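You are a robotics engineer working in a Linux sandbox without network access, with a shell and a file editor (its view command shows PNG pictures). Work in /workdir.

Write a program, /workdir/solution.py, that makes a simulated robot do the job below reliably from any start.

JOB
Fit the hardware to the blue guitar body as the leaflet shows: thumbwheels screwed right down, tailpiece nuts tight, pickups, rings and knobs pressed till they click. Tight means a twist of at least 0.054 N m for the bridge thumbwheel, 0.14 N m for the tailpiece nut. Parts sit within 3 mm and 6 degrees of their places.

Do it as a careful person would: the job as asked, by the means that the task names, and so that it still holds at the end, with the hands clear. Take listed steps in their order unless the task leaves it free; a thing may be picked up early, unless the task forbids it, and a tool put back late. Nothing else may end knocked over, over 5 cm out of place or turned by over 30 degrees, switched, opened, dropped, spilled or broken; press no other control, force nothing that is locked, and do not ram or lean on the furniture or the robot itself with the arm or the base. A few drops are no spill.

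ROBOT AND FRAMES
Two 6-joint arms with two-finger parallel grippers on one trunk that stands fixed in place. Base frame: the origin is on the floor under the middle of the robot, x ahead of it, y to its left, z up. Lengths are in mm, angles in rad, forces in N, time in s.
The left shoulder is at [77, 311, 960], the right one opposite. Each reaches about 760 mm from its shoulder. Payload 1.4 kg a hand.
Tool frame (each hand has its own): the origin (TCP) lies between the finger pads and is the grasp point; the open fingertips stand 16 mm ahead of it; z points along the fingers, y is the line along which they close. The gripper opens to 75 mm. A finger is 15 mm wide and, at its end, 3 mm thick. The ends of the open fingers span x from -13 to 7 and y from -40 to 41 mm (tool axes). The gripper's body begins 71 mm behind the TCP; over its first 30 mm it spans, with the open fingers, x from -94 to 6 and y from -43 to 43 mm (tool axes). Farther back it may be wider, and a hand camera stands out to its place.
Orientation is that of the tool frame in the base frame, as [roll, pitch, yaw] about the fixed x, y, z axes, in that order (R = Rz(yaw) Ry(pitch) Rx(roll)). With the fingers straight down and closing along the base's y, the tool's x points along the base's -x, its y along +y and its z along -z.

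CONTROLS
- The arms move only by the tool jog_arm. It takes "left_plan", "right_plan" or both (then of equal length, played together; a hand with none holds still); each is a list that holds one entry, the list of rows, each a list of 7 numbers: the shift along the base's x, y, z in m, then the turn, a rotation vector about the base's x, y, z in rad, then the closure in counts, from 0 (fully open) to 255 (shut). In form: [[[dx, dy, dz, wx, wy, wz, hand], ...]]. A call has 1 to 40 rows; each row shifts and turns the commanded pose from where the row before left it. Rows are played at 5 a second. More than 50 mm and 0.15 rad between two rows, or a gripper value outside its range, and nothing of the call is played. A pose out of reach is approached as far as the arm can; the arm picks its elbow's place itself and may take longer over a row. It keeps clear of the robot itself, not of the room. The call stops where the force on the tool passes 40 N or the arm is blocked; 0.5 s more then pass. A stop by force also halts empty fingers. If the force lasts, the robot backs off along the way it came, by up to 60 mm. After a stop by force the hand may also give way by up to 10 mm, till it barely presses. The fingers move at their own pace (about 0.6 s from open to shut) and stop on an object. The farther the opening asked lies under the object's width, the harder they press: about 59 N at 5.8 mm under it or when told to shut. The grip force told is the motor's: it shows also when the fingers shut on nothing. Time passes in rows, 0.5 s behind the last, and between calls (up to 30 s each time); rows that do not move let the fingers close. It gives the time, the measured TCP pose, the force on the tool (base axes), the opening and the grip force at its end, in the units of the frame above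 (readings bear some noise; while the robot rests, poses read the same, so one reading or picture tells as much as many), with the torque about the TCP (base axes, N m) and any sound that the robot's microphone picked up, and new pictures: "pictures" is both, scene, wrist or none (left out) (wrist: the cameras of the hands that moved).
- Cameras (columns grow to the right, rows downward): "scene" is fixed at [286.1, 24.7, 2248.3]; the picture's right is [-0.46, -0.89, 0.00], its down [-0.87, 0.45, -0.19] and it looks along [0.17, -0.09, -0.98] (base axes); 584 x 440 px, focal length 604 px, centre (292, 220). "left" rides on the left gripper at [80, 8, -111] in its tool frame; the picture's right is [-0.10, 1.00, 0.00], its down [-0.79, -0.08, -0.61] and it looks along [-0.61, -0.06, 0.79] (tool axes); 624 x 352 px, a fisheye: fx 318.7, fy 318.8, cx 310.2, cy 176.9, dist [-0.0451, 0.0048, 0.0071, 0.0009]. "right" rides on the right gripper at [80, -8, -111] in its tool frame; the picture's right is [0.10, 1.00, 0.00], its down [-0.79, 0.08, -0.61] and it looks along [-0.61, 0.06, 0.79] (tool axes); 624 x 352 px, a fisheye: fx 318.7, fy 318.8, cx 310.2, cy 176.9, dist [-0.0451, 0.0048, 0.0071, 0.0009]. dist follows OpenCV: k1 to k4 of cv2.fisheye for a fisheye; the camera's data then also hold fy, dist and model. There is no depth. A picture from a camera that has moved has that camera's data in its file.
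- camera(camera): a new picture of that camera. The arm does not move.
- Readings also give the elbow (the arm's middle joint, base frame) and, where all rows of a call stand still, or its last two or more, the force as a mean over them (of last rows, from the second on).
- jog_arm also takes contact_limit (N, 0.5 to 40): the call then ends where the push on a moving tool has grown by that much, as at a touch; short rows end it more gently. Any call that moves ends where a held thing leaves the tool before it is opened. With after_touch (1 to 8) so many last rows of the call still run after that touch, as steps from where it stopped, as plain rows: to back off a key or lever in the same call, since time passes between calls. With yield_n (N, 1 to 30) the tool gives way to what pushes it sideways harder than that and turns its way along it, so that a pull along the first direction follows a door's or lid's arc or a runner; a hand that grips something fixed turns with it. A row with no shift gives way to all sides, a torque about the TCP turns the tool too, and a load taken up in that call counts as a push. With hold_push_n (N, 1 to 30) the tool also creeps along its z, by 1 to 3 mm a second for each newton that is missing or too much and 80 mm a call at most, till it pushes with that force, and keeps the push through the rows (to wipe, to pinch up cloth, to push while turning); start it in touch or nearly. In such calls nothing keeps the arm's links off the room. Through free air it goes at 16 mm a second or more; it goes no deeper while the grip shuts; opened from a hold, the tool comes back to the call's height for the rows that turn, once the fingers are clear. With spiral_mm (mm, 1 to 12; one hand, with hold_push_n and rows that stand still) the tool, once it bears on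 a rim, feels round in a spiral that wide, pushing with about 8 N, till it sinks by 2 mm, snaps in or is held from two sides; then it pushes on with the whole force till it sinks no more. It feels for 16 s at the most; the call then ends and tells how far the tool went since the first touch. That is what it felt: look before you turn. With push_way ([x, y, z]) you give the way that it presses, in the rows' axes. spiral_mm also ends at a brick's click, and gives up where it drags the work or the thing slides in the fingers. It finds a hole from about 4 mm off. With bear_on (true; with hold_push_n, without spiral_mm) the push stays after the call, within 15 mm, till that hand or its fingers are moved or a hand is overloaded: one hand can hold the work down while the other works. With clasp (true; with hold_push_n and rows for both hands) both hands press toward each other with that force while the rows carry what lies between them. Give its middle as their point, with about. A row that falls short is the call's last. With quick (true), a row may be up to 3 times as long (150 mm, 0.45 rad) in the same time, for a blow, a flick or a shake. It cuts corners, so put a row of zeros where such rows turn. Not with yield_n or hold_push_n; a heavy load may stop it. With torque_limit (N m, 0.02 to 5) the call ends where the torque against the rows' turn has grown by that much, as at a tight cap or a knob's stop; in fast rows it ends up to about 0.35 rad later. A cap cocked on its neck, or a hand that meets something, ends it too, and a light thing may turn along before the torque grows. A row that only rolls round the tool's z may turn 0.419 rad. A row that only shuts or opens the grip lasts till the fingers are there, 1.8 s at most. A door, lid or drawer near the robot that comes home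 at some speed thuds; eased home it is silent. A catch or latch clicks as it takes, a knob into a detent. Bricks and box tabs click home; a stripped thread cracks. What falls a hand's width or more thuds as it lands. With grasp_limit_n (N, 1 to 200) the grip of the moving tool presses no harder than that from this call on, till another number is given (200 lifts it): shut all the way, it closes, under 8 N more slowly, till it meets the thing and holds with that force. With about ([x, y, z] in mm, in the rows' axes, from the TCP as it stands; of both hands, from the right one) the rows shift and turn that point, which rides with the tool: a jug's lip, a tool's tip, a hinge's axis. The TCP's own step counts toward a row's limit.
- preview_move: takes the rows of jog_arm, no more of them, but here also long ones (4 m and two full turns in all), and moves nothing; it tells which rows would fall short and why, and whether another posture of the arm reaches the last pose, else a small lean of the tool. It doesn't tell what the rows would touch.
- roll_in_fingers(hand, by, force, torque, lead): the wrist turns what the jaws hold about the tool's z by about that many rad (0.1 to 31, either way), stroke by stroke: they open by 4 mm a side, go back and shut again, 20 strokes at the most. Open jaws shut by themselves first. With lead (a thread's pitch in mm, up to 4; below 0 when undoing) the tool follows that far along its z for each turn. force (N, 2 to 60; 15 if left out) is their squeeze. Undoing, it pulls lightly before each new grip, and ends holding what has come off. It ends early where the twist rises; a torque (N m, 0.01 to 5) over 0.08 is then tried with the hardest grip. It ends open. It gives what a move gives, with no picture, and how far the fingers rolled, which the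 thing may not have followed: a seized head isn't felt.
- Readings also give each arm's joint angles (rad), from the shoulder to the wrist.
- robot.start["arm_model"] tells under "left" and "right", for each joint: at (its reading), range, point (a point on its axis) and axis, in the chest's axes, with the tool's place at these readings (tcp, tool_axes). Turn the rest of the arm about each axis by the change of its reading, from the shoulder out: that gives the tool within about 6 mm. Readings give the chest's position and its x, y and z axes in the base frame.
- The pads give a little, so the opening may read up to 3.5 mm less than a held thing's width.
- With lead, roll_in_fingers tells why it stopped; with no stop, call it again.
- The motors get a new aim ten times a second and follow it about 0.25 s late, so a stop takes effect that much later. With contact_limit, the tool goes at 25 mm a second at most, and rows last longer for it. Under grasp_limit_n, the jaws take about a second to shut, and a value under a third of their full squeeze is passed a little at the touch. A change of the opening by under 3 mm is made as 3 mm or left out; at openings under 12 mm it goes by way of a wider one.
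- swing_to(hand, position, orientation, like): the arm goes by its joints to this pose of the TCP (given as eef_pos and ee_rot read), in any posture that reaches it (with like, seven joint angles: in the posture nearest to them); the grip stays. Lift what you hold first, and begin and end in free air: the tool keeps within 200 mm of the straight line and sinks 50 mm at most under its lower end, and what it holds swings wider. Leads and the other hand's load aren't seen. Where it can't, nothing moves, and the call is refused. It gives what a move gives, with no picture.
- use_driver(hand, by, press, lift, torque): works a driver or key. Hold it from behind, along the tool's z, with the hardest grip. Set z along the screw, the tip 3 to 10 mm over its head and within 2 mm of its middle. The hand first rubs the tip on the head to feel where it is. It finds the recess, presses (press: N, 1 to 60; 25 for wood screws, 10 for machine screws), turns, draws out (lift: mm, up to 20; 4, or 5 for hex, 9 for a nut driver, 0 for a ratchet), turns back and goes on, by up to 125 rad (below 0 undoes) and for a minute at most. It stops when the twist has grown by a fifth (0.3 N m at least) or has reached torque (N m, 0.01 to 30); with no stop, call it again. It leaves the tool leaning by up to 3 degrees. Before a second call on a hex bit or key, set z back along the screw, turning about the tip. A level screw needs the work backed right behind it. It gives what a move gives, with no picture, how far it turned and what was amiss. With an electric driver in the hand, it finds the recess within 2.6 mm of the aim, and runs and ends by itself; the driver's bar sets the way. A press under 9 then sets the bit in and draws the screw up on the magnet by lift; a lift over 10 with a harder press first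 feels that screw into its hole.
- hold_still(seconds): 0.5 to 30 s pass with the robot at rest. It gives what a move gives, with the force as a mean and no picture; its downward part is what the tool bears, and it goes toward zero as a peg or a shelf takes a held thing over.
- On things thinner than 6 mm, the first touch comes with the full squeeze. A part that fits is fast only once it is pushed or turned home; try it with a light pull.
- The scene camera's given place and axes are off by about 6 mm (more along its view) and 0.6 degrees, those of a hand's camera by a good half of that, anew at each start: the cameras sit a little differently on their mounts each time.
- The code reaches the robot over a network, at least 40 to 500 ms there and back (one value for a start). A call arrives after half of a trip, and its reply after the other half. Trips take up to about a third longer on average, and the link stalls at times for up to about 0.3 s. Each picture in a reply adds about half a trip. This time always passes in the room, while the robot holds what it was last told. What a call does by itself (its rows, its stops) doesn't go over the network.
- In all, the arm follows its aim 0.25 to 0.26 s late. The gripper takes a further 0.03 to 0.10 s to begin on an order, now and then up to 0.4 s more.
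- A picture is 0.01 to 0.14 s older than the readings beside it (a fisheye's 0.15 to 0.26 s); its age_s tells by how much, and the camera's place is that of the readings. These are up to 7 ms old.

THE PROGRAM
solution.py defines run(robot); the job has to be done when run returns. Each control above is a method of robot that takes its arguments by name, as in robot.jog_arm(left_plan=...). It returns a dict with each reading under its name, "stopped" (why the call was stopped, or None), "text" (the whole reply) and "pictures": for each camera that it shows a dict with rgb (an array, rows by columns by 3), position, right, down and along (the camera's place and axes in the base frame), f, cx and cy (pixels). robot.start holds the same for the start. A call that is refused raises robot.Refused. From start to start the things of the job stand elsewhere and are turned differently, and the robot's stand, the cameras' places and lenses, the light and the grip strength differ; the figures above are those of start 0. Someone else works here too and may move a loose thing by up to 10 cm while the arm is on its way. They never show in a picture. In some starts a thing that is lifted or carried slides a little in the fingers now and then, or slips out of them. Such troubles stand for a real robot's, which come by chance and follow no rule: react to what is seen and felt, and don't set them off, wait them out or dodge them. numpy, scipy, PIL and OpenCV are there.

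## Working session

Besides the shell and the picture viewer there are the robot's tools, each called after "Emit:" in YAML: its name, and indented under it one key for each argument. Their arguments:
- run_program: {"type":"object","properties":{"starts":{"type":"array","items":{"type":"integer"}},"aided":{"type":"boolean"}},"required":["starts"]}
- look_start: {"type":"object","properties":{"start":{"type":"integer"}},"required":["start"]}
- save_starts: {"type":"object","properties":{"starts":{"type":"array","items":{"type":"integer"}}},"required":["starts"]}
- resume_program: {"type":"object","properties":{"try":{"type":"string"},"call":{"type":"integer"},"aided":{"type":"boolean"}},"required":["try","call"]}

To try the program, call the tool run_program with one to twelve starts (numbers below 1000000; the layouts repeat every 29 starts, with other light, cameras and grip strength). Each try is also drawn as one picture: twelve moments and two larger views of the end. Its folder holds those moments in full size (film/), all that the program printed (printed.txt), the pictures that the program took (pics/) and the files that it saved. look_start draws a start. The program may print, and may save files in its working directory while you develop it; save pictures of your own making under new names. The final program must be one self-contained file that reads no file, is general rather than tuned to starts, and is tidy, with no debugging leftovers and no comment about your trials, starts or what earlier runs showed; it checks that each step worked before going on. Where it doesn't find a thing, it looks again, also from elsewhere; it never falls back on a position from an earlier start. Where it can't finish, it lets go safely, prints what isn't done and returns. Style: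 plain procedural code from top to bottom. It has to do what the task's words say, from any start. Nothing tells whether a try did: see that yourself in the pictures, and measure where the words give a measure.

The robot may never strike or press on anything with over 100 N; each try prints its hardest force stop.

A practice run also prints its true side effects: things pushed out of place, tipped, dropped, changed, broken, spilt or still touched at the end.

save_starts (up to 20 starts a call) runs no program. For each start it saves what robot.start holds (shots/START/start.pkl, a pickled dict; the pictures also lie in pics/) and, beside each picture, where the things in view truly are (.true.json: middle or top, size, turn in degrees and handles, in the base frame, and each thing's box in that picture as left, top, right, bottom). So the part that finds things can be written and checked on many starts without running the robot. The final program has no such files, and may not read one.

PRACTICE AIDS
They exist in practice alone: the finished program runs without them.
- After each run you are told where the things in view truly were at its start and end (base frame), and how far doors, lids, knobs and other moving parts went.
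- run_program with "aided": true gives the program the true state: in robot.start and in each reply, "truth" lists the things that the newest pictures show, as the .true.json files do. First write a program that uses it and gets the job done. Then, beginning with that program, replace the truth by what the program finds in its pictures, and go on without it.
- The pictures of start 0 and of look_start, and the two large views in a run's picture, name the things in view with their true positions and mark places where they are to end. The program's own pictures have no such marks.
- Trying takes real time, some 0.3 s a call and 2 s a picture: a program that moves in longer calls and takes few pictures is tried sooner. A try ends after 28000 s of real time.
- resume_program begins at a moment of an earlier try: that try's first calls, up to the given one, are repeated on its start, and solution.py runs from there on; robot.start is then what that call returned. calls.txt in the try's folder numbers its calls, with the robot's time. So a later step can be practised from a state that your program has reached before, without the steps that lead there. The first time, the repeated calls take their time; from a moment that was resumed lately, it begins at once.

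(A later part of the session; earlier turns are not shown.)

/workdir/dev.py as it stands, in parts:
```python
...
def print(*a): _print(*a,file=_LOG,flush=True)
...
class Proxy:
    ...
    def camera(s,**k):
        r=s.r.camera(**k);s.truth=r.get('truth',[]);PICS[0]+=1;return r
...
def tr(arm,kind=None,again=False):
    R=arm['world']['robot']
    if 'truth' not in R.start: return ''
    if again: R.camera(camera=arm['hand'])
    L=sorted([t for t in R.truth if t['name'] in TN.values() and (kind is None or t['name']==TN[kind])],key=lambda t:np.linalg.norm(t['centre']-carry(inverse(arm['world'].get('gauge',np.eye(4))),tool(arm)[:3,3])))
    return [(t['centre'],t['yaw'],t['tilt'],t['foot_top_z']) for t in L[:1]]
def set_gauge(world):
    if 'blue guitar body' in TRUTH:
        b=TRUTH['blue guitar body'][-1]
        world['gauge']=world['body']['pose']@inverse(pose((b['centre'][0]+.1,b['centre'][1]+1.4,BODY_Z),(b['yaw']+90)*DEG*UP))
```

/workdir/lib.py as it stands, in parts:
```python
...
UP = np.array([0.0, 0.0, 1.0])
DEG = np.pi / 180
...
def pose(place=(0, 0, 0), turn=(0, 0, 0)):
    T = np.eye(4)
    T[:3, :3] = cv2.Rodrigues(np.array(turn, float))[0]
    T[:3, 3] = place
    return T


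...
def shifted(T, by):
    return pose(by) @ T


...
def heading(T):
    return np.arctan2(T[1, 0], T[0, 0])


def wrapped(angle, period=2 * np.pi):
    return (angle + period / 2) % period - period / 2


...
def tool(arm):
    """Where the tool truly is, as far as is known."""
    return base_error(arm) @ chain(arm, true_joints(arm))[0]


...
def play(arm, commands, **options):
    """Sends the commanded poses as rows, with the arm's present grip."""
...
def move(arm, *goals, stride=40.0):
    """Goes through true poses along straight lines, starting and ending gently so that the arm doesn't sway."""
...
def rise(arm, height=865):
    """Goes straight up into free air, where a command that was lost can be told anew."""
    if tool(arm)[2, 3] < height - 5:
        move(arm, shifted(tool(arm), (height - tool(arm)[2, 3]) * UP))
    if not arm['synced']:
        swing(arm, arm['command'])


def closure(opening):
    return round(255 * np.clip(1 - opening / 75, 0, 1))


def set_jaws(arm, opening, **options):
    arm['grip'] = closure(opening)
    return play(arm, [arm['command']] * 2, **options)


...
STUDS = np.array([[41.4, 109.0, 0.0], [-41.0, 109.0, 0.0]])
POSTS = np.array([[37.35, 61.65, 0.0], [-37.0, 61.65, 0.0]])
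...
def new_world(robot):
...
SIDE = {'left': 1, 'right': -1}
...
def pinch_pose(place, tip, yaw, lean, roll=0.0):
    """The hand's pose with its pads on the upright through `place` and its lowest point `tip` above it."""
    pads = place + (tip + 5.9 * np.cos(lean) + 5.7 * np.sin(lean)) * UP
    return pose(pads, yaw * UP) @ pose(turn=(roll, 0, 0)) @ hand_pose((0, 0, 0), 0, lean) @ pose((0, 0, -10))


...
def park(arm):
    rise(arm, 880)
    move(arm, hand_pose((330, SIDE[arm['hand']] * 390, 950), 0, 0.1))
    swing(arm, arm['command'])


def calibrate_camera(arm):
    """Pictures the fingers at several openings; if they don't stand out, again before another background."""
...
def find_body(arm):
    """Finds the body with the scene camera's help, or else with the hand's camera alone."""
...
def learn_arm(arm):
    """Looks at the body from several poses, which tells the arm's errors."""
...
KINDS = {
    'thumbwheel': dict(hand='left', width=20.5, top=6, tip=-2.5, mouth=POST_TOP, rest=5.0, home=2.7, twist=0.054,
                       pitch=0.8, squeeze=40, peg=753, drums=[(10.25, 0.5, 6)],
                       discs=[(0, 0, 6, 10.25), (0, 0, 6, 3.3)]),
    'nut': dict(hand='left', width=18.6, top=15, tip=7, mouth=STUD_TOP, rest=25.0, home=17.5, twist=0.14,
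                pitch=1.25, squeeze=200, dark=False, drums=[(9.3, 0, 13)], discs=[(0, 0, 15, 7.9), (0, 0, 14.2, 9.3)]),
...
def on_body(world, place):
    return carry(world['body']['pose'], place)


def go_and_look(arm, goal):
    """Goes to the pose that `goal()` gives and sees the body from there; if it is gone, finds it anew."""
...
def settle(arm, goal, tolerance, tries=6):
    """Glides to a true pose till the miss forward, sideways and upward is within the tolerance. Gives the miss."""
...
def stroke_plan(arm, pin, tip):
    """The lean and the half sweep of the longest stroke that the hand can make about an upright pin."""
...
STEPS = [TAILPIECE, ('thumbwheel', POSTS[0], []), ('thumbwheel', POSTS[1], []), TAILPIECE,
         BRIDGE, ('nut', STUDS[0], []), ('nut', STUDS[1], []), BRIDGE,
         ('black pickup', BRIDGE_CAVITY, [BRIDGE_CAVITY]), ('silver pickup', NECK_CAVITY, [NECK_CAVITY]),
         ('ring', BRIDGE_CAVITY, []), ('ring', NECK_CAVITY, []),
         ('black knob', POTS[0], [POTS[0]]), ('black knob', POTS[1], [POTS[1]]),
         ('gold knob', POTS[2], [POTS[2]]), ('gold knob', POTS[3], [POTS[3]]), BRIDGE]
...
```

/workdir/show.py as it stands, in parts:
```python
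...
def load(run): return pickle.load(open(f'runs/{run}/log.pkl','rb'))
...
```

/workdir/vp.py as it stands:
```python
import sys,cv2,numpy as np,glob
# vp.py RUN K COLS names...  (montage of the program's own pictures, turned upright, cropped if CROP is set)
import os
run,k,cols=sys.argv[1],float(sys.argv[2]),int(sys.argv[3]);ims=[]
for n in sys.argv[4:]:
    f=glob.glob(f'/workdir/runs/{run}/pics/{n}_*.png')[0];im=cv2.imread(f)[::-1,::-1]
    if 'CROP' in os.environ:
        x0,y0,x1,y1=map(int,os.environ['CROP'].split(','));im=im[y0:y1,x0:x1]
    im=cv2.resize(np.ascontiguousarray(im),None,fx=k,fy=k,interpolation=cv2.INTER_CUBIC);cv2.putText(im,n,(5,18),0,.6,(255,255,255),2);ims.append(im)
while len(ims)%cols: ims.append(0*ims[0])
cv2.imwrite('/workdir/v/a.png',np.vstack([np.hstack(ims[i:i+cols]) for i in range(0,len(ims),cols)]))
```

```bash
cd /workdir && for f in ex17.py ex17a.py ex17b.py ex19.py; do echo "== $f"; cat $f; done; echo; sed -n 1,60p lib.py | cut -c1-160; ls *.sh 2>/dev/null; cat mk*.sh 2>/dev/null; cat dev.py | head -80
```

```text
== ex17.py
def probe(arm,name,place):
    world,kind=arm['world'],KINDS[name]
    tip=max(kind['tip']-1,-0.5)
    toward,lean,half=stroke_plan(arm,on_body(world,place),kind['rest']+tip)
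    grasp=lambda lift=0: pinch_pose(on_body(world,place),kind['home']+tip+lift,toward,lean)
    arm['grip']=closure(kind['width']+12);rise(arm)
    go_and_look(arm,lambda:grasp(28));settle(arm,grasp(),(1.5,1.0,1.3),5)
    print('P start',name,tr(arm,name,True))
    set_jaws(arm,0,grasp_limit_n=200)
    h0=heading(tool(arm))
    for d in [0]+[-1]*22+[1]*36+[0]:
        r=play(arm,[arm['command']@pose(turn=d*0.014*UP)]*3)
        t=tr(arm,name,True)
        print('P',d,'hand %.1f'%(wrapped(heading(tool(arm))-h0)/DEG),'cmd %.1f'%(wrapped(heading(arm['command'])-heading(tool(arm)))/DEG),'M',r['left_moment'][2],'yaw',t[0][1],arm['width'])
    set_jaws(arm,kind['width']+12);print('P end',tr(arm,name,True))
    move(arm,shifted(tool(arm),35*UP))
def run(robot):
    try:
        world=restore(Proxy(robot));arm=world['left']
        for name,place in TARGETS: probe(arm,name,place)
    except Exception: _tb.print_exc();print(_tb.format_exc())
== ex17a.py
def probe(arm,name,place):
    world,kind=arm['world'],KINDS[name]
    tip=max(kind['tip']-1,-0.5)
    toward,lean,half=stroke_plan(arm,on_body(world,place),kind['rest']+tip)
    grasp=lambda lift=0: pinch_pose(on_body(world,place),kind['home']+tip+lift,toward,lean)
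    arm['grip']=closure(kind['width']+12);rise(arm)
    go_and_look(arm,lambda:grasp(28));settle(arm,grasp(),(1.5,1.0,1.3),5)
    print('P start',name,tr(arm,name,True))
    set_jaws(arm,0,grasp_limit_n=200)
    h0=heading(tool(arm))
    for d in [0]+[-1]*22+[1]*36+[0]:
        r=play(arm,[arm['command']@pose(turn=d*0.014*UP)]*3)
        t=tr(arm,name,True)
        print('P',d,'hand %.1f'%(wrapped(heading(tool(arm))-h0)/DEG),'cmd %.1f'%(wrapped(heading(arm['command'])-heading(tool(arm)))/DEG),'M',r['left_moment'][2],'yaw',t[0][1],arm['width'])
    set_jaws(arm,kind['width']+12);print('P end',tr(arm,name,True))
    move(arm,shifted(tool(arm),35*UP))
def run(robot):
    try:
        world=restore(Proxy(robot));arm=world['left']
        for name,place in TARGETS: probe(arm,name,place)
    except Exception: _tb.print_exc();print(_tb.format_exc())
TARGETS=[('thumbwheel',POSTS[1]),('thumbwheel',POSTS[0])]
== ex17b.py
def probe(arm,name,place):
    world,kind=arm['world'],KINDS[name]
    tip=max(kind['tip']-1,-0.5)
    toward,lean,half=stroke_plan(arm,on_body(world,place),kind['rest']+tip)
    grasp=lambda lift=0: pinch_pose(on_body(world,place),kind['home']+tip+lift,toward,lean)
    arm['grip']=closure(kind['width']+12);rise(arm)
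    go_and_look(arm,lambda:grasp(28));settle(arm,grasp(),(1.5,1.0,1.3),5)
    print('P start',name,tr(arm,name,True))
    set_jaws(arm,0,grasp_limit_n=200)
    h0=heading(tool(arm))
    for d in [0]+[-1]*22+[1]*36+[0]:
        r=play(arm,[arm['command']@pose(turn=d*0.014*UP)]*3)
        t=tr(arm,name,True)
        print('P',d,'hand %.1f'%(wrapped(heading(tool(arm))-h0)/DEG),'cmd %.1f'%(wrapped(heading(arm['command'])-heading(tool(arm)))/DEG),'M',r['left_moment'][2],'yaw',t[0][1],arm['width'])
    set_jaws(arm,kind['width']+12);print('P end',tr(arm,name,True))
    move(arm,shifted(tool(arm),35*UP))
def run(robot):
    try:
        world=restore(Proxy(robot));arm=world['left']
        for name,place in TARGETS: probe(arm,name,place)
    except Exception: _tb.print_exc();print(_tb.format_exc())
TARGETS=[('nut',STUDS[1]),('nut',STUDS[0])]
== ex19.py
def probe(arm,name,place):
    world,kind=arm['world'],KINDS[name]
    tip=max(kind['tip']-1,-0.5)
    toward,lean,half=stroke_plan(arm,on_body(world,place),kind['rest']+tip)
    grasp=lambda lift=0: pinch_pose(on_body(world,place),kind['home']+tip+lift,toward,lean)
    arm['grip']=closure(kind['width']+12);rise(arm)
    go_and_look(arm,lambda:grasp(28));settle(arm,grasp(),(1.5,1.0,1.3),5)
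    print('P start',name,tr(arm,name,True))
    set_jaws(arm,0,grasp_limit_n=200)
    h0=heading(tool(arm))
    for d in [0]+[-1]*20+[1]*32+[0]:
        r=play(arm,[arm['command']@pose(turn=d*0.035*UP)]*3)
        t=tr(arm,name,True)
        print('P',d,'hand %.1f'%(wrapped(heading(tool(arm))-h0)/DEG),'cmd %.1f'%(wrapped(heading(arm['command'])-heading(tool(arm)))/DEG),'M',r['left_moment'][2],'yaw',t[0][1],arm['width'])
    set_jaws(arm,kind['width']+12);print('P end',tr(arm,name,True))
    move(arm,shifted(tool(arm),35*UP))
def run(robot):
    try:
        world=restore(Proxy(robot));arm=world['left']
        for k in (1,0): probe(arm,'nut',STUDS[k])
        for k in range(4):
            rise(arm);r=screw_down(arm,'nut',STUDS[(k+1)%2]);let_go(arm);print('RES',r,tr(arm,'nut',True))
    except Exception: _tb.print_exc();print(_tb.format_exc())

"""Fits the hardware to the guitar body.

The arms are soft and their readings are off by degrees, so every part is guided by the hand cameras: edge
models of the body and of the parts are fitted to the pictures, and a Kalman filter learns the arms' errors
from these fits. Poses are 4 x 4 matrices, lengths mm, angles rad.
"""
import cv2
import numpy as np
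from scipy.interpolate import CubicSpline
from scipy.spatial.transform import Rotation

UP = np.array([0.0, 0.0, 1.0])
DEG = np.pi / 180


# ---------------------------------------------------------------- geometry

def pose(place=(0, 0, 0), turn=(0, 0, 0)):
    T = np.eye(4)
    T[:3, :3] = cv2.Rodrigues(np.array(turn, float))[0]
    T[:3, 3] = place
    return T


def twist(d):
    return pose(d[:3], d[3:])


def untwist(T):
    return np.r_[T[:3, 3], Rotation.from_matrix(T[:3, :3]).as_rotvec()]


def inverse(T):
    out = np.eye(4)
    out[:3, :3] = T[:3, :3].T
    out[:3, 3] = -T[:3, 3] @ T[:3, :3]
    return out


def carry(T, points):
    return np.asarray(points, float) @ T[:3, :3].T + T[:3, 3]


def shifted(T, by):
    return pose(by) @ T


def step_between(A, B):
    """Shift and turn, in the base's axes, that take pose A to pose B."""
    return np.r_[B[:3, 3] - A[:3, 3], Rotation.from_matrix(B[:3, :3] @ A[:3, :3].T).as_rotvec()]


def stepped(A, d):
    out = pose(turn=d[3:]) @ A
    out[:3, 3] = A[:3, 3] + d[:3]
    return out


def heading(T):
    return np.arctan2(T[1, 0], T[0, 0])
ov2.sh
seg.sh
import pickle as _pk, base64 as _b64, zlib as _zl, traceback as _tb
np.set_printoptions(precision=2,suppress=True,linewidth=200)
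SNAPS=[];TRUTH={};NCALL=[0];SAVED=None
_take=take_reply
_LOG=open('log.txt','w');_print=print
def print(*a): _print(*a,file=_LOG,flush=True)
def take_reply(arm,reply):
    NCALL[0]+=1
    if reply['time']>CAP[0]: raise RuntimeError('time cap')
    for t in reply.get('truth',[]):
        old=TRUTH.setdefault(t['name'],[]);old[:]=[o for o in old if np.linalg.norm(np.subtract(o['centre'],t['centre']))>15]+[t]
    ex=[l for l in reply['text'].split('\n') if not l.startswith(('stops so far','left_','right_','time','chest','left joints','right joints'))]
    if ex or reply['stopped']: print('   >>',reply['time'],reply['stopped'],ex)
    _take(arm,reply);h=arm['hand']
    print('   .',NCALL[0],reply['time'],h[0],tool(arm)[:3,3],'lead',(joints_for(arm,arm['command'],arm['q'])[0]-arm['q'])/DEG,'F',reply.get(h+'_mean force',reply[h+'_contact_force']),reply[h+'_moment'],'w',reply[h+'_width'],reply[h+'_grip_force'])
    return reply
def snap(arm,tag,**k):
    p=picture_of(arm);w=arm['world']
    q={a:b for a,b in p.items() if a not in('rgb','float','hidden')};q['png']=cv2.imencode('.png',np.uint8(p['rgb']))[1]
    SNAPS.append(dict(tag=tag,hand=arm['hand'],pic=q,tool=tool(arm),mount=arm['mount'],width=arm['width'],body=w['body']['pose'],time=arm['reply']['time'],
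       part=None if w['part'] is None else dict(w['part'],edges=None),held=arm['held'] is not None,truth=getattr(w['robot'],'truth',None),**k))
def checkpoint(world,name):
    w=dict(world,robot=None)
    def strip(t): return None if t is None else {k:(v.__name__ if callable(v) else v) for k,v in t.items()}
    for h in SIDE: w[h]=dict(world[h],world=None,picture=None,held=world[h]['held'] is not None,reply={k:v for k,v in world[h]['reply'].items() if k!='pictures'})
    w['body']=strip(w['body']);w['part']=strip(w['part'])
    _pk.dump((w,TRUTH),open(f'cp_{name}.pkl','wb'));print('CHECKPOINT',name,max(world[h]['reply']['time'] for h in SIDE))
def restore(robot):
    w,t=_pk.loads(_zl.decompress(_b64.b64decode(SAVED)));TRUTH.update(t);w['robot']=robot
    for k in('body','part'):
        if w[k]: w[k]['edges']=globals()[w[k]['edges']]
    for h in SIDE: w[h]['world']=w;w[h]['held']=w['part'] if w[h]['held'] else None
    return w
def finish():
    _pk.dump(SNAPS,open('snaps.pkl','wb'))
def u6(d): return np.array(d)*[1,1,1,57.3,57.3,57.3]
def startup(robot):
    for t in robot.start.get('truth',[]): TRUTH.setdefault(t['name'],[]).append(t)
    world=new_world(robot);park(world['right']);park(world['left'])
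    for hand in('left','right'):
        arm=world[hand];calibrate_camera(arm)
        if hand=='left': print('found',find_body(arm),u6(untwist(world['body']['pose'])))
        print('learn',learn_arm(arm),u6(untwist(world['body']['pose'])));park(arm)
    return world
def from_truth(world,p):
    b=TRUTH['blue guitar body'][-1];T=pose((b['centre'][0]+.1,b['centre'][1]+1.4,BODY_Z),(b['yaw']+90)*DEG*UP)
    return carry(world['body']['pose']@inverse(T),p)
TN={'thumbwheel':'bridge thumbwheel','nut':'tailpiece nut','gold knob':'gold volume knob','black knob':'black tone knob','tailpiece':'stop tailpiece','bridge':'saddle bridge','ring':'pickup ring','black pickup':'black bridge pickup','silver pickup':'silver neck pickup'}
class Proxy:
    def __init__(s,r): s.r=r;s.truth=[]
    def __getattr__(s,k): return getattr(s.r,k)
    def camera(s,**k):
        r=s.r.camera(**k);s.truth=r.get('truth',[]);PICS[0]+=1;return r
PICS=[0];CAP=[2700]
def tr(arm,kind=None,again=False):
    R=arm['world']['robot']
    if 'truth' not in R.start: return ''
    if again: R.camera(camera=arm['hand'])
    L=sorted([t for t in R.truth if t['name'] in TN.values() and (kind is None or t['name']==TN[kind])],key=lambda t:np.linalg.norm(t['centre']-carry(inverse(arm['world'].get('gauge',np.eye(4))),tool(arm)[:3,3])))
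    return [(t['centre'],t['yaw'],t['tilt'],t['foot_top_z']) for t in L[:1]]
def set_gauge(world):
    if 'blue guitar body' in TRUTH:
        b=TRUTH['blue guitar body'][-1]
        world['gauge']=world['body']['pose']@inverse(pose((b['centre'][0]+.1,b['centre'][1]+1.4,BODY_Z),(b['yaw']+90)*DEG*UP))
```

```bash
cd /workdir && sed -n 205,378p runs/041_start455/calls.txt | awk '{printf "%s:%s:%s  ", $1,$2,$4} END {print ""}'; python3 vp.py 041_start455 0.8 3 234 242 296 363 370 421
```

```text
205:297.0:jog_arm  206:302.5:jog_arm  207:303.8:hold_still  208:304.1:camera  209:305.8:jog_arm  210:306.9:jog_arm  211:308.0:jog_arm  212:309.6:jog_arm  213:316.7:jog_arm  214:318.1:jog_arm  215:324.7:jog_arm  216:325.8:jog_arm  217:326.8:jog_arm  218:328.4:jog_arm  219:334.9:jog_arm  220:336.4:jog_arm  221:342.9:jog_arm  222:343.9:jog_arm  223:345.0:jog_arm  224:346.6:jog_arm  225:354.1:jog_arm  226:355.5:jog_arm  227:362.0:jog_arm  228:363.1:jog_arm  229:364.9:jog_arm  230:372.1:jog_arm  231:373.5:jog_arm  232:380.0:jog_arm  233:381.0:jog_arm  234:382.1:jog_arm  235:383.2:jog_arm  236:384.3:jog_arm  237:385.9:jog_arm  238:393.1:jog_arm  239:394.5:jog_arm  240:401.0:jog_arm  241:402.0:jog_arm  242:403.7:jog_arm  243:410.8:jog_arm  244:412.6:jog_arm  245:414.1:jog_arm  246:420.6:jog_arm  247:421.6:jog_arm  248:423.4:jog_arm  249:424.7:jog_arm  250:426.6:jog_arm  251:428.0:jog_arm  252:429.3:jog_arm  253:430.7:jog_arm  254:432.0:jog_arm  255:433.3:hold_still  256:433.6:camera  257:435.2:jog_arm  258:436.2:swing_to  259:439.6:jog_arm  260:440.9:hold_still  261:441.3:camera  262:443.3:jog_arm  263:445.3:jog_arm  264:446.6:hold_still  265:446.9:camera  266:449.8:jog_arm  267:451.1:hold_still  268:451.4:camera  269:452.8:jog_arm  270:454.2:hold_still  271:454.6:camera  272:456.4:jog_arm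  273:457.4:jog_arm  274:458.5:jog_arm  275:459.5:jog_arm  276:460.5:jog_arm  277:461.9:jog_arm  278:463.0:jog_arm  279:464.1:jog_arm  280:465.4:hold_still  281:465.8:camera  282:467.4:jog_arm  283:468.7:hold_still  284:469.0:camera  285:471.3:jog_arm  286:472.8:jog_arm  287:477.3:jog_arm  288:478.6:hold_still  289:480.0:hold_still  290:480.4:camera  291:482.1:jog_arm  292:483.4:hold_still  293:483.7:camera  294:484.9:jog_arm  295:487.2:jog_arm  296:492.2:jog_arm  297:493.6:hold_still  298:493.9:camera  299:495.3:jog_arm  300:496.4:jog_arm  301:497.7:hold_still  302:499.0:hold_still  303:499.3:camera  304:500.6:jog_arm  305:502.8:jog_arm  306:507.9:jog_arm  307:509.2:hold_still  308:509.5:camera  309:511.2:jog_arm  310:512.2:jog_arm  311:513.5:hold_still  312:513.8:camera  313:515.1:jog_arm  314:516.1:jog_arm  315:518.4:jog_arm  316:523.4:jog_arm  317:524.7:hold_still  318:526.0:hold_still  319:526.6:camera  320:528.4:jog_arm  321:529.7:jog_arm  322:531.0:jog_arm  323:532.2:jog_arm  324:537.6:jog_arm  325:539.0:hold_still  326:539.3:camera  327:540.9:jog_arm  328:542.0:jog_arm  329:543.6:jog_arm  330:550.3:jog_arm  331:551.7:jog_arm  332:558.2:jog_arm  333:559.4:jog_arm  334:561.0:jog_arm  335:568.1:jog_arm  336:569.5:jog_arm  337:576.1:jog_arm  338:577.1:jog_arm  339:578.8:jog_arm  340:585.5:jog_arm  341:586.9:jog_arm  342:593.4:jog_arm  343:594.5:jog_arm  344:595.5:jog_arm  345:596.5:jog_arm  346:598.4:jog_arm  347:604.7:jog_arm  348:606.2:jog_arm  349:612.6:jog_arm  350:613.7:jog_arm  351:615.8:jog_arm  352:622.1:jog_arm  353:623.5:jog_arm  354:630.2:jog_arm  355:631.2:jog_arm  356:632.8:jog_arm  357:635.6:jog_arm  358:637.5:jog_arm  359:638.9:jog_arm  360:642.4:jog_arm  361:643.5:jog_arm  362:644.5:jog_arm  363:645.5:jog_arm  364:647.2:jog_arm  365:648.8:jog_arm  366:650.6:jog_arm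  367:652.1:jog_arm  368:653.3:jog_arm  369:654.6:jog_arm  370:655.8:jog_arm  371:657.1:hold_still  372:658.5:hold_still  373:658.8:camera  374:660.5:jog_arm  375:661.5:swing_to  376:665.0:jog_arm  377:666.0:swing_to  378:672.0:jog_arm  
```

View /workdir/v/a.png

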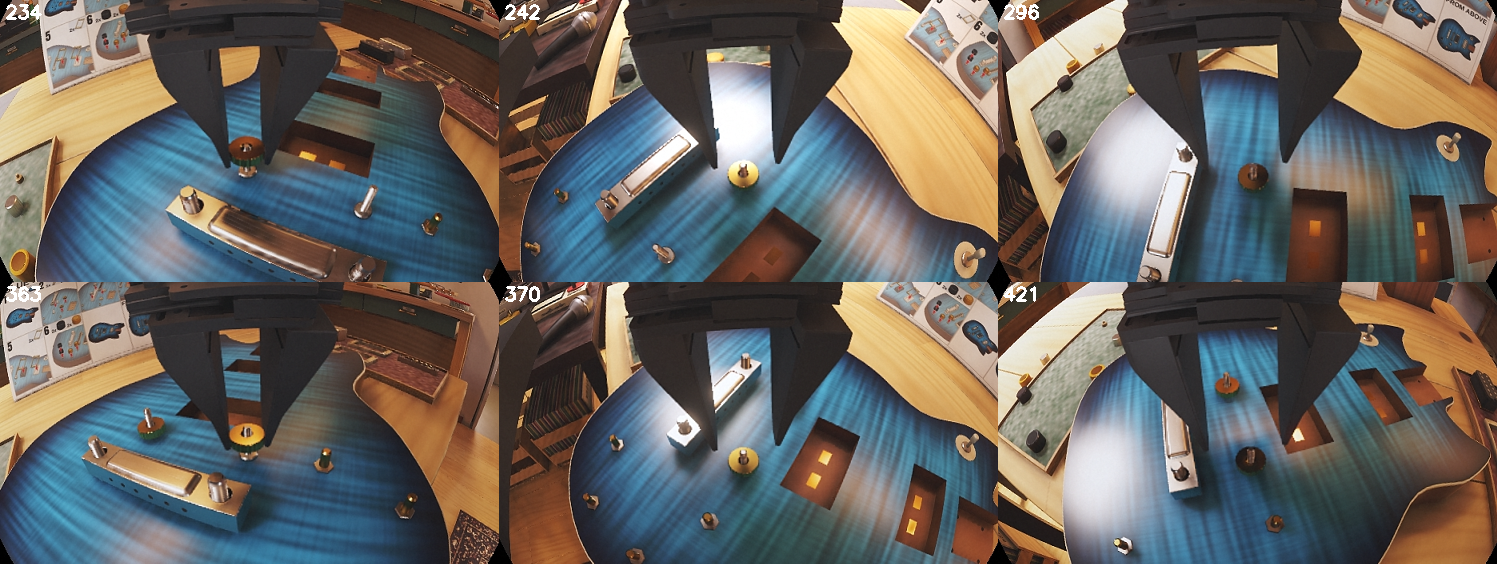

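```bash
cd /workdir && cat probe_bridge.py | cut -c1-220; echo ----; cat seg.sh; echo ----; cat ex21.py | cut -c1-220; echo ---; cmp lib.py final_v2.py; diff lib.py final_v2.py | head -40; ls runs/040_start58 runs/037_start58
```

```text
def run(robot):
    s=robot.start
    print({k:s[k] for k in ('time','left_eef_pos','left_ee_rot','left_contact_force','left_moment','left_width','stopped') if k in s})
    for cam in ('left','scene'):
        r=robot.camera(camera=cam)
        print(cam,[(t['name'][:12],t['centre'],t['yaw'],t['tilt']) for t in r.get('truth',[]) if t['name'] in('saddle bridge','blue guitar body','tailpiece nut')])
----
#!/bin/bash
# seg.sh RUN STEP [head] [width]
awk -v a="^DONE $(($2-1)) " -v b="^DONE $2 " -v z=$2 '(z==0&&/^READY/)||$0~a{f=1;next} f{print} $0~b{exit}' runs/$1/log.txt | grep -v "^   \. \|settle\|^CHECK" | sed 's/; the commanded.*//; s/  */ /g' | cut -c1-${4:-170} | head -${3:-30}
----
ARM_MODEL={'left': {'at': [-0.60022, 0.09966, 0.0, 1.75091, 1.28875, 1.58301, -0.59586], 'range': [[-2.58309, 3.01942], [-1.53589, 2.05949], [0.0, 0.0], [0.03491, 3.05433], [-1.53589, 1.53589], [0.03491, 3.10669], [-2.05
CHEST=[0.2, 0.1, 959.9]
CAP[0]=4000
def steps(world,first,last=17):
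    arm=world['left']
    for n,(kind,place,hides) in list(enumerate(STEPS))[first:last]:
        if arm is not world[KINDS[kind]['hand']]: park(arm);arm=world[KINDS[kind]['hand']]
        try: r=fit(arm,kind,place,hides)
        except world['robot'].Refused as e: r='REFUSED %s'%e;print(_tb.format_exc());arm.update(command=read_pose(arm['reply'],arm['hand']),synced=False)
        print('DONE',n,kind,PICS[0],r,arm['reply']['time'])
        if r is not True: _print('FAILED',n,kind,r);clear_away(arm)
        checkpoint(world,'s%d'%n)
    clear_away(arm)
def run(robot):
    try:
        for t in robot.start.get('truth',[]): TRUTH.setdefault(t['name'],[]).append(t)
        P=Proxy(robot);st=dict(robot.hold_still(seconds=1));st['pictures']={h:robot.camera(camera=h)['pictures'][h] for h in SIDE}
        st.update(arm_model=ARM_MODEL,truth=[]);st['chest position']=CHEST;P.start=st
        world=new_world(P);left,right,body=world['left'],world['right'],world['body']
        for kind,place,hides in STEPS[:7]:
            world['fitted'].add((kind,tuple(place)));body['covered']|=set(map(tuple,hides))
        left['grip']=closure(50)
        park(left);park(right)
        for arm in (left,right):
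            print('CALOK',calibrate_camera(arm))
            if body['pose'] is None: print('found',find_body(arm))
            print('learn',learn_arm(arm));park(arm)
        world['middle']=body['pose'][1,3];set_gauge(world);checkpoint(world,'near')
        steps(world,7,8)
        steps(world,16,17)
    except Exception: _tb.print_exc();print(_tb.format_exc())
    finally: finish()
---
lib.py final_v2.py differ: byte 9815, line 256
256d255
<         print('swing refused')  # dbg
707d705
<         print('CAL', calibrate_mount(arm, views), u6(step_between(arm['stated mount'], arm['mount'])))  # dbg
839,840d836
<             print('BODY LOST')  # dbg
<             snap(arm, 'lost')  # dbg
864d859
<         print('      settle', miss)  # dbg
988d982
<         print('FOUND', kind, round(score, 2), part['pose'][:3, 3], round(felt[:3].sum() / seen[:3].sum(), 2), arm['reply']['time'])  # dbg
1006d999
<         snap(arm, 'over', kind=kind, view=view)  # dbg
1018,1020d1010
<     share = seek(arm, arm['world']['part'], [(free * slip, 4), (free * (slip + 3), 16)], 0.42)  # dbg
<     snap(arm, 'part %.2f' % share)  # dbg
<     return share  # dbg
1065d1054
<         print('   Z', part['pose'][:3, 3], part['floor'], tr(arm, part['kind']))  # dbg
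1069d1057
<         print('BLOCKED')  # dbg
1075d1062
<     print('grip', arm['width'], u6(untwist(T))[:3])  # dbg
1136d1122
<     attempt = -1  # dbg
1138d1123
<         attempt += 1  # dbg
1144d1128
<             print('NOT WELL', holds(arm), arm['hitches'] - hitches)  # dbg
1147d1130
<         print('before', u6(off_seat(arm, seat)))  # dbg
1151d1133
<         print('touch', u6(off_seat(arm, seat)))  # dbg
1159d1140
<         print('peck', u6(off_seat(arm, seat)), u6(untwist(arm['held']['pose'])), tr(arm))  # dbg
1161d1141
<             print('ON', attempt)  # dbg
1165d1144
<             print('down', u6(off_seat(arm, seat)))  # dbg
1192,1193d1170
runs/037_start58:
calls.txt
film
film.png
pics
printed.txt
solution.py

runs/040_start58:
calls.txt
cp_near.pkl
cp_s16.pkl
cp_s7.pkl
film
film.png
log.txt
pics
printed.txt
snaps.pkl
solution.py
```

Emit:
save_starts:
  starts: [455]

```text
shots/455: start.pkl, pics/000_scene.true.json, pics/000_right.true.json, pics/000_left.true.json
```

```bash
cd /workdir && python3 - <<'E'
import pickle
s=pickle.load(open('shots/455/start.pkl','rb'))
head="ARM_MODEL=%r\nCHEST=%r\nCAP[0]=9000\n"%(s['arm_model'],list(s['chest position']))
body='''
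def probe(arm,name,place,stepsize,n):
    world,kind=arm['world'],KINDS[name]
    tip=max(kind['tip']-1,-0.5)
    toward,lean,half=stroke_plan(arm,on_body(world,place),kind['rest']+tip)
    grasp=lambda lift=0: pinch_pose(on_body(world,place),kind['home']+tip+lift,toward,lean)
    arm['grip']=closure(kind['width']+12);rise(arm)
    go_and_look(arm,lambda:grasp(28));settle(arm,grasp(),(1.5,1.0,1.3),5)
    print('P start',name,place,tr(arm,name,True))
    set_jaws(arm,0,grasp_limit_n=200)
    h0=heading(tool(arm))
    for d in [0]+[1]*n:
        r=play(arm,[arm['command']@pose(turn=d*stepsize*UP)]*3)
        t=tr(arm,name,True)
        print('P',d,'hand %.1f'%(wrapped(heading(tool(arm))-h0)/DEG),'cmd %.1f'%(wrapped(heading(arm['command'])-heading(tool(arm)))/DEG),'M',r['left_moment'][2],'yaw',t[0][1],arm['width'])
    set_jaws(arm,kind['width']+12);print('P end',tr(arm,name,True))
    move(arm,shifted(tool(arm),35*UP))
def run(robot):
    try:
        for t in robot.start.get('truth',[]): TRUTH.setdefault(t['name'],[]).append(t)
        P=Proxy(robot);st=dict(robot.hold_still(seconds=1));st['pictures']={h:robot.camera(camera=h)['pictures'][h] for h in SIDE}
        st.update(arm_model=ARM_MODEL,truth=[]);st['chest position']=CHEST;P.start=st
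        world=new_world(P);left,right,body=world['left'],world['right'],world['body']
        for kind,place,hides in STEPS[:UPTO]:
            world['fitted'].add((kind,tuple(place)));body['covered']|=set(map(tuple,hides))
        park(left);park(right)
        print('CALOK',calibrate_camera(left));print('found',find_body(left));print('learn',learn_arm(left));park(left)
        set_gauge(world)
        for name,place,size,n in TARGETS: probe(left,name,place,size,n)
        park(left)
    except Exception: _tb.print_exc();print(_tb.format_exc())
'''
open('ex22a.py','w').write(head+body+"UPTO=3\nTARGETS=[('thumbwheel',POSTS[0],0.014,20),('thumbwheel',POSTS[1],0.014,20)]\n")
open('ex22b.py','w').write(head+body+"UPTO=17\nTARGETS=[('nut',STUDS[0],0.02,20),('nut',STUDS[1],0.02,20)]\n")
E
cat lib.py dev.py ex22a.py > solution.py; python3 -m py_compile solution.py && echo ok; tail -3 runs/041_start455/calls.txt
```

```text
ok
1163 2028.1 s jog_arm
1164 2033.2 s jog_arm
1165 2034.2 s swing_to
```

Emit:
resume_program:
  try: "041_start455"
  call: 377
  aided: true

```text
start 455: the program ran to its end; ended at 848 s after 150 calls; force stops 0; side effects: none; picture: runs/043_start455/film.png
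truly, at the start (base frame, mm): saddle bridge middle [382.0, -330.0, 753.0], turned -90.0 degrees; stop tailpiece middle [382.0, -250.0, 753.0], turned -90.0 degrees; silver neck pickup middle [598.0, -330.0, 760.0], turned -90.0 degrees; pickup ring middle [493.0, -330.0, 750.0], turned -90.0 degrees; black bridge pickup middle [598.0, -250.0, 760.0], turned -90.0 degrees; pickup ring middle [493.0, -250.0, 750.0], turned -90.0 degrees; bridge thumbwheel middle [583.0, 426.0, 756.0], turned -90.0 degrees; tailpiece nut middle [476.0, 506.0, 747.0], turned -105.0 degrees; gold volume knob middle [419.0, 506.0, 748.0], turned 104.0 degrees; black tone knob middle [389.0, 459.0, 754.0], turned 76.0 degrees; bridge thumbwheel middle [583.0, 350.0, 756.0], turned -90.0 degrees; tailpiece nut middle [534.0, 345.0, 753.0], turned -84.0 degrees; gold volume knob middle [456.0, 320.0, 754.0], turned 135.0 degrees; black tone knob middle [335.0, 346.0, 754.0], turned 29.0 degrees; hand microphone middle [184.0, 519.0, 774.0], turned 94.0 degrees; cassette winder crank middle [190.0, 734.0, 792.0], turned to -0.0 degrees (shut 0.0, open 360.0)
truly, at the end (base frame, mm): saddle bridge middle [382.0, -330.0, 753.0], turned -90.0 degrees; stop tailpiece middle [382.0, 146.0, 796.0], turned -59.0 degrees; silver neck pickup middle [598.0, -330.0, 760.0], turned -90.0 degrees; pickup ring middle [493.0, -330.0, 750.0], turned -90.0 degrees; black bridge pickup middle [598.0, -250.0, 760.0], turned -90.0 degrees; pickup ring middle [493.0, -250.0, 750.0], turned -90.0 degrees; bridge thumbwheel middle [374.0, 88.0, 791.0], turned -126.0 degrees; tailpiece nut middle [476.0, 506.0, 747.0], turned -105.0 degrees; gold volume knob middle [419.0, 506.0, 748.0], turned 104.0 degrees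; black tone knob middle [389.0, 459.0, 754.0], turned 76.0 degrees; bridge thumbwheel middle [438.0, 126.0, 791.0], turned 128.0 degrees; tailpiece nut middle [534.0, 345.0, 753.0], turned -84.0 degrees; gold volume knob middle [456.0, 320.0, 754.0], turned 135.0 degrees; knob tray middle [478.0, 388.0, 749.0], turned -90.0 degrees; hand microphone middle [184.0, 519.0, 774.0], turned 94.0 degrees; pickup tray middle [485.0, -290.0, 746.0], turned -90.0 degrees
truly, parts that move: cassette winder crank turns from 0 (shut) to 360 (open) degrees: -0 at the start, -0 to -0 on the way, -0 at the end
```

```bash
cd /workdir && cp final_v2.py solution.py && cmp solution.py runs/041_start455/solution.py && echo restored; ls runs | tail -3; grep -E '^(P |CALOK|found|learn|Trace)' runs/043_start455/log.txt | cut -c1-170
```

```text
restored
041_start750
041_start781
043_start455
CALOK True
found True
learn True
P start thumbwheel [37.35 61.65  0.  ] [([438.0, 126.0, 791.0], 128.0, 0, [788.0, 794.0])]
P 0 hand 0.0 cmd 5.1 M 0.06 yaw 128.0 19.4
P 1 hand -0.2 cmd 4.5 M 0.14 yaw 128.0 19.4
P 1 hand -0.3 cmd 3.9 M 0.2 yaw 128.0 19.4
P 1 hand -0.4 cmd 3.1 M 0.3 yaw 128.0 19.4
P 1 hand -0.7 cmd 2.6 M 0.35 yaw 128.0 19.4
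P 1 hand -1.1 cmd 2.2 M 0.4 yaw 128.0 19.4
P 1 hand -1.6 cmd 1.9 M 0.42 yaw 128.0 19.6
P 1 hand -2.3 cmd 1.8 M 0.43 yaw 128.0 19.6
P 1 hand -3.3 cmd 2.0 M 0.44 yaw 128.0 19.6
P 1 hand -4.1 cmd 2.0 M 0.39 yaw 128.0 19.6
P 1 hand -5.0 cmd 2.1 M 0.37 yaw 128.0 19.6
P 1 hand -6.0 cmd 2.2 M 0.34 yaw 128.0 19.6
P 1 hand -6.9 cmd 2.4 M 0.32 yaw 128.0 19.8
P 1 hand -7.8 cmd 2.5 M 0.34 yaw 128.0 19.8
P 1 hand -8.4 cmd 2.2 M 0.37 yaw 128.0 19.8
P 1 hand -9.4 cmd 2.5 M 0.31 yaw 128.0 19.8
P 1 hand -10.4 cmd 2.6 M 0.29 yaw 128.0 19.8
P 1 hand -11.4 cmd 2.9 M 0.29 yaw 128.0 19.8
P 1 hand -12.3 cmd 2.9 M 0.29 yaw 128.0 19.8
P 1 hand -13.2 cmd 3.1 M 0.21 yaw 128.0 19.6
P 1 hand -14.0 cmd 3.0 M 0.23 yaw 128.0 19.6
P end [([438.0, 126.0, 791.0], 128.0, 0, [788.0, 794.0])]
P start thumbwheel [-37.    61.65   0.  ] [([374.0, 88.0, 791.0], -126.0, 0, [788.0, 794.0])]
P 0 hand 0.0 cmd 4.8 M 0.01 yaw -126.0 19.8
P 1 hand -0.1 cmd 4.1 M 0.1 yaw -127.0 19.8
P 1 hand -0.3 cmd 3.6 M 0.18 yaw -127.0 19.8
P 1 hand -0.5 cmd 2.9 M 0.26 yaw -127.0 19.8
P 1 hand -0.6 cmd 2.2 M 0.34 yaw -127.0 19.8
P 1 hand -1.6 cmd 2.4 M 0.33 yaw -127.0 19.8
P 1 hand -2.2 cmd 2.2 M 0.31 yaw -127.0 19.8
P 1 hand -3.3 cmd 2.5 M 0.29 yaw -127.0 19.8
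P 1 hand -4.1 cmd 2.5 M 0.24 yaw -127.0 19.8
P 1 hand -5.0 cmd 2.6 M 0.28 yaw -127.0 19.8
P 1 hand -6.2 cmd 3.0 M 0.25 yaw -127.0 19.6
P 1 hand -6.8 cmd 2.8 M 0.24 yaw -127.0 19.6
P 1 hand -7.9 cmd 3.1 M 0.18 yaw -127.0 19.6
P 1 hand -8.7 cmd 3.1 M 0.21 yaw -127.0 19.6
P 1 hand -9.6 cmd 3.2 M 0.2 yaw -127.0 19.6
P 1 hand -10.7 cmd 3.5 M 0.15 yaw -127.0 19.4
P 1 hand -11.5 cmd 3.5 M 0.11 yaw -127.0 19.4
P 1 hand -12.3 cmd 3.5 M 0.13 yaw -127.0 19.4
P 1 hand -13.3 cmd 3.7 M 0.14 yaw -126.0 19.4
P 1 hand -14.2 cmd 3.8 M 0.07 yaw -127.0 19.3
P 1 hand -15.3 cmd 4.0 M 0.07 yaw -126.0 19.3
P end [([374.0, 88.0, 791.0], -126.0, 0, [788.0, 794.0])]
```

```bash
cd /workdir && cat lib.py dev.py ex22b.py > solution.py && python3 -m py_compile solution.py && echo ok
```

```text
ok
```

Emit:
resume_program:
  try: "041_start455"
  call: 1165
  aided: true

```text
start 455: the program ran to its end; ended at 2214 s after 148 calls; force stops 0; side effects: none; picture: runs/044_start455/film.png
truly, at the start (base frame, mm): saddle bridge middle [382.0, -330.0, 753.0], turned -90.0 degrees; stop tailpiece middle [382.0, -250.0, 753.0], turned -90.0 degrees; silver neck pickup middle [598.0, -330.0, 760.0], turned -90.0 degrees; pickup ring middle [493.0, -330.0, 750.0], turned -90.0 degrees; black bridge pickup middle [598.0, -250.0, 760.0], turned -90.0 degrees; pickup ring middle [493.0, -250.0, 750.0], turned -90.0 degrees; bridge thumbwheel middle [583.0, 426.0, 756.0], turned -90.0 degrees; tailpiece nut middle [476.0, 506.0, 747.0], turned -105.0 degrees; gold volume knob middle [419.0, 506.0, 748.0], turned 104.0 degrees; black tone knob middle [389.0, 459.0, 754.0], turned 76.0 degrees; bridge thumbwheel middle [583.0, 350.0, 756.0], turned -90.0 degrees; tailpiece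 nut middle [534.0, 345.0, 753.0], turned -84.0 degrees; gold volume knob middle [456.0, 320.0, 754.0], turned 135.0 degrees; black tone knob middle [335.0, 346.0, 754.0], turned 29.0 degrees; hand microphone middle [184.0, 519.0, 774.0], turned 94.0 degrees; cassette winder crank middle [190.0, 734.0, 792.0], turned to -0.0 degrees (shut 0.0, open 360.0)
truly, at the end (base frame, mm): saddle bridge middle [406.0, 107.0, 801.0], turned -59.0 degrees; stop tailpiece middle [381.0, 146.0, 796.0], turned -59.0 degrees; silver neck pickup middle [480.0, -15.0, 783.0], turned -59.0 degrees; pickup ring middle [480.0, -15.0, 789.0], turned -59.0 degrees; black bridge pickup middle [431.0, 66.0, 783.0], turned -59.0 degrees; pickup ring middle [431.0, 66.0, 789.0], turned -58.0 degrees; bridge thumbwheel middle [374.0, 88.0, 791.0], turned -126.0 degrees; tailpiece nut middle [346.0, 126.0, 810.0], turned 180.0 degrees; gold volume knob middle [337.0, 61.0, 795.0], turned 3.0 degrees; black tone knob middle [257.0, 107.0, 795.0], turned 1.0 degrees; bridge thumbwheel middle [438.0, 126.0, 791.0], turned 128.0 degrees; tailpiece nut middle [416.0, 169.0, 810.0], turned -111.0 degrees; gold volume knob middle [281.0, 57.0, 795.0], turned 87.0 degrees; black tone knob middle [289.0, 149.0, 795.0], turned -5.0 degrees; knob tray middle [478.0, 388.0, 749.0], turned -90.0 degrees; hand microphone middle [184.0, 519.0, 774.0], turned 94.0 degrees
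truly, parts that move: cassette winder crank turns from 0 (shut) to 360 (open) degrees: -0 at the start, -0 to -0 on the way, -0 at the end
```

```bash
cd /workdir && cp final_v2.py solution.py && cmp solution.py runs/041_start455/solution.py && echo restored; R=$(ls runs | tail -1); echo $R; grep -E '^(P |CALOK|found|learn|Trace)' runs/$R/log.txt | cut -c1-170
```

```text
restored
044_start455
CALOK True
found True
learn True
P start nut [ 41.4 109.    0. ] [([416.0, 169.0, 810.0], -110.0, 0, [803.0, 818.0])]
P 0 hand 0.0 cmd 5.0 M 0.05 yaw -110.0 17.8
P 1 hand -0.0 cmd 3.9 M 0.13 yaw -110.0 17.8
P 1 hand -0.3 cmd 3.0 M 0.25 yaw -110.0 17.8
P 1 hand -1.1 cmd 2.6 M 0.25 yaw -111.0 17.8
P 1 hand -2.6 cmd 3.0 M 0.24 yaw -111.0 17.8
P 1 hand -3.8 cmd 3.0 M 0.23 yaw -111.0 17.8
P 1 hand -5.0 cmd 3.1 M 0.17 yaw -111.0 17.8
P 1 hand -6.1 cmd 3.0 M 0.15 yaw -111.0 17.8
P 1 hand -7.6 cmd 3.4 M 0.1 yaw -111.0 17.6
P 1 hand -8.8 cmd 3.4 M 0.13 yaw -111.0 17.6
P 1 hand -10.0 cmd 3.5 M 0.12 yaw -111.0 17.6
P 1 hand -11.4 cmd 3.8 M 0.11 yaw -111.0 17.6
P 1 hand -12.6 cmd 3.8 M 0.06 yaw -111.0 17.5
P 1 hand -13.5 cmd 3.5 M 0.09 yaw -111.0 17.5
P 1 hand -14.5 cmd 3.5 M 0.14 yaw -111.0 17.5
P 1 hand -15.5 cmd 3.3 M 0.15 yaw -111.0 17.5
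P 1 hand -16.4 cmd 3.0 M 0.22 yaw -111.0 17.3
P 1 hand -17.2 cmd 2.7 M 0.25 yaw -111.0 17.5
P 1 hand -17.8 cmd 2.1 M 0.34 yaw -111.0 17.5
P 1 hand -19.0 cmd 2.2 M 0.31 yaw -111.0 17.5
P 1 hand -19.9 cmd 1.9 M 0.36 yaw -111.0 17.5
P end [([416.0, 169.0, 810.0], -111.0, 0, [803.0, 818.0])]
P start nut [-41. 109.   0.] [([346.0, 126.0, 810.0], -178.0, 0, [803.0, 818.0])]
P 0 hand 0.0 cmd 4.9 M -0.03 yaw -178.0 17.6
P 1 hand -0.2 cmd 3.9 M 0.11 yaw -178.0 17.6
P 1 hand -0.7 cmd 3.2 M 0.13 yaw -178.0 17.6
P 1 hand -1.8 cmd 3.2 M 0.19 yaw -178.0 17.6
P 1 hand -2.6 cmd 2.9 M 0.18 yaw -178.0 17.6
P 1 hand -3.8 cmd 3.0 M 0.21 yaw -178.0 17.5
P 1 hand -4.9 cmd 2.9 M 0.21 yaw -178.0 17.5
P 1 hand -6.0 cmd 2.8 M 0.24 yaw -178.0 17.5
P 1 hand -7.0 cmd 2.7 M 0.23 yaw -178.0 17.5
P 1 hand -7.7 cmd 2.3 M 0.27 yaw -179.0 17.5
P 1 hand -9.1 cmd 2.4 M 0.33 yaw -179.0 17.5
P 1 hand -10.0 cmd 2.2 M 0.28 yaw -179.0 17.5
P 1 hand -10.8 cmd 1.9 M 0.3 yaw -179.0 17.6
P 1 hand -12.0 cmd 2.0 M 0.38 yaw -179.0 17.6
P 1 hand -13.1 cmd 1.9 M 0.32 yaw -179.0 17.6
P 1 hand -14.4 cmd 2.0 M 0.33 yaw -179.0 17.6
P 1 hand -15.4 cmd 1.9 M 0.34 yaw -180.0 17.6
P 1 hand -16.6 cmd 1.9 M 0.31 yaw -180.0 17.8
P 1 hand -17.9 cmd 2.1 M 0.33 yaw -180.0 17.8
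P 1 hand -19.1 cmd 2.2 M 0.37 yaw 180.0 17.8
P 1 hand -20.2 cmd 2.1 M 0.27 yaw 180.0 17.8
P end [([346.0, 126.0, 810.0], 180.0, 0, [803.0, 818.0])]
```

```bash
cd /workdir && cmp solution.py final_v2.py && for d in runs/041_*; do cmp solution.py $d/solution.py && echo "$d $(cat $d/printed.txt)"; done; python3 -m py_compile solution.py && echo compiles; grep -n -E 'open\(|truth|dbg|pickle' solution.py || echo "no file reads, truth or debug leftovers"
```

```text
runs/041_start422 All parts are fitted.
runs/041_start455 All parts are fitted.
runs/041_start486 All parts are fitted.
runs/041_start516 All parts are fitted.
runs/041_start546 All parts are fitted.
runs/041_start580 All parts are fitted.
runs/041_start610 All parts are fitted.
runs/041_start642 All parts are fitted.
runs/041_start678 All parts are fitted.
runs/041_start710 All parts are fitted.
runs/041_start750 All parts are fitted.
runs/041_start781 All parts are fitted.
compiles
no file reads, truth or debug leftovers
```

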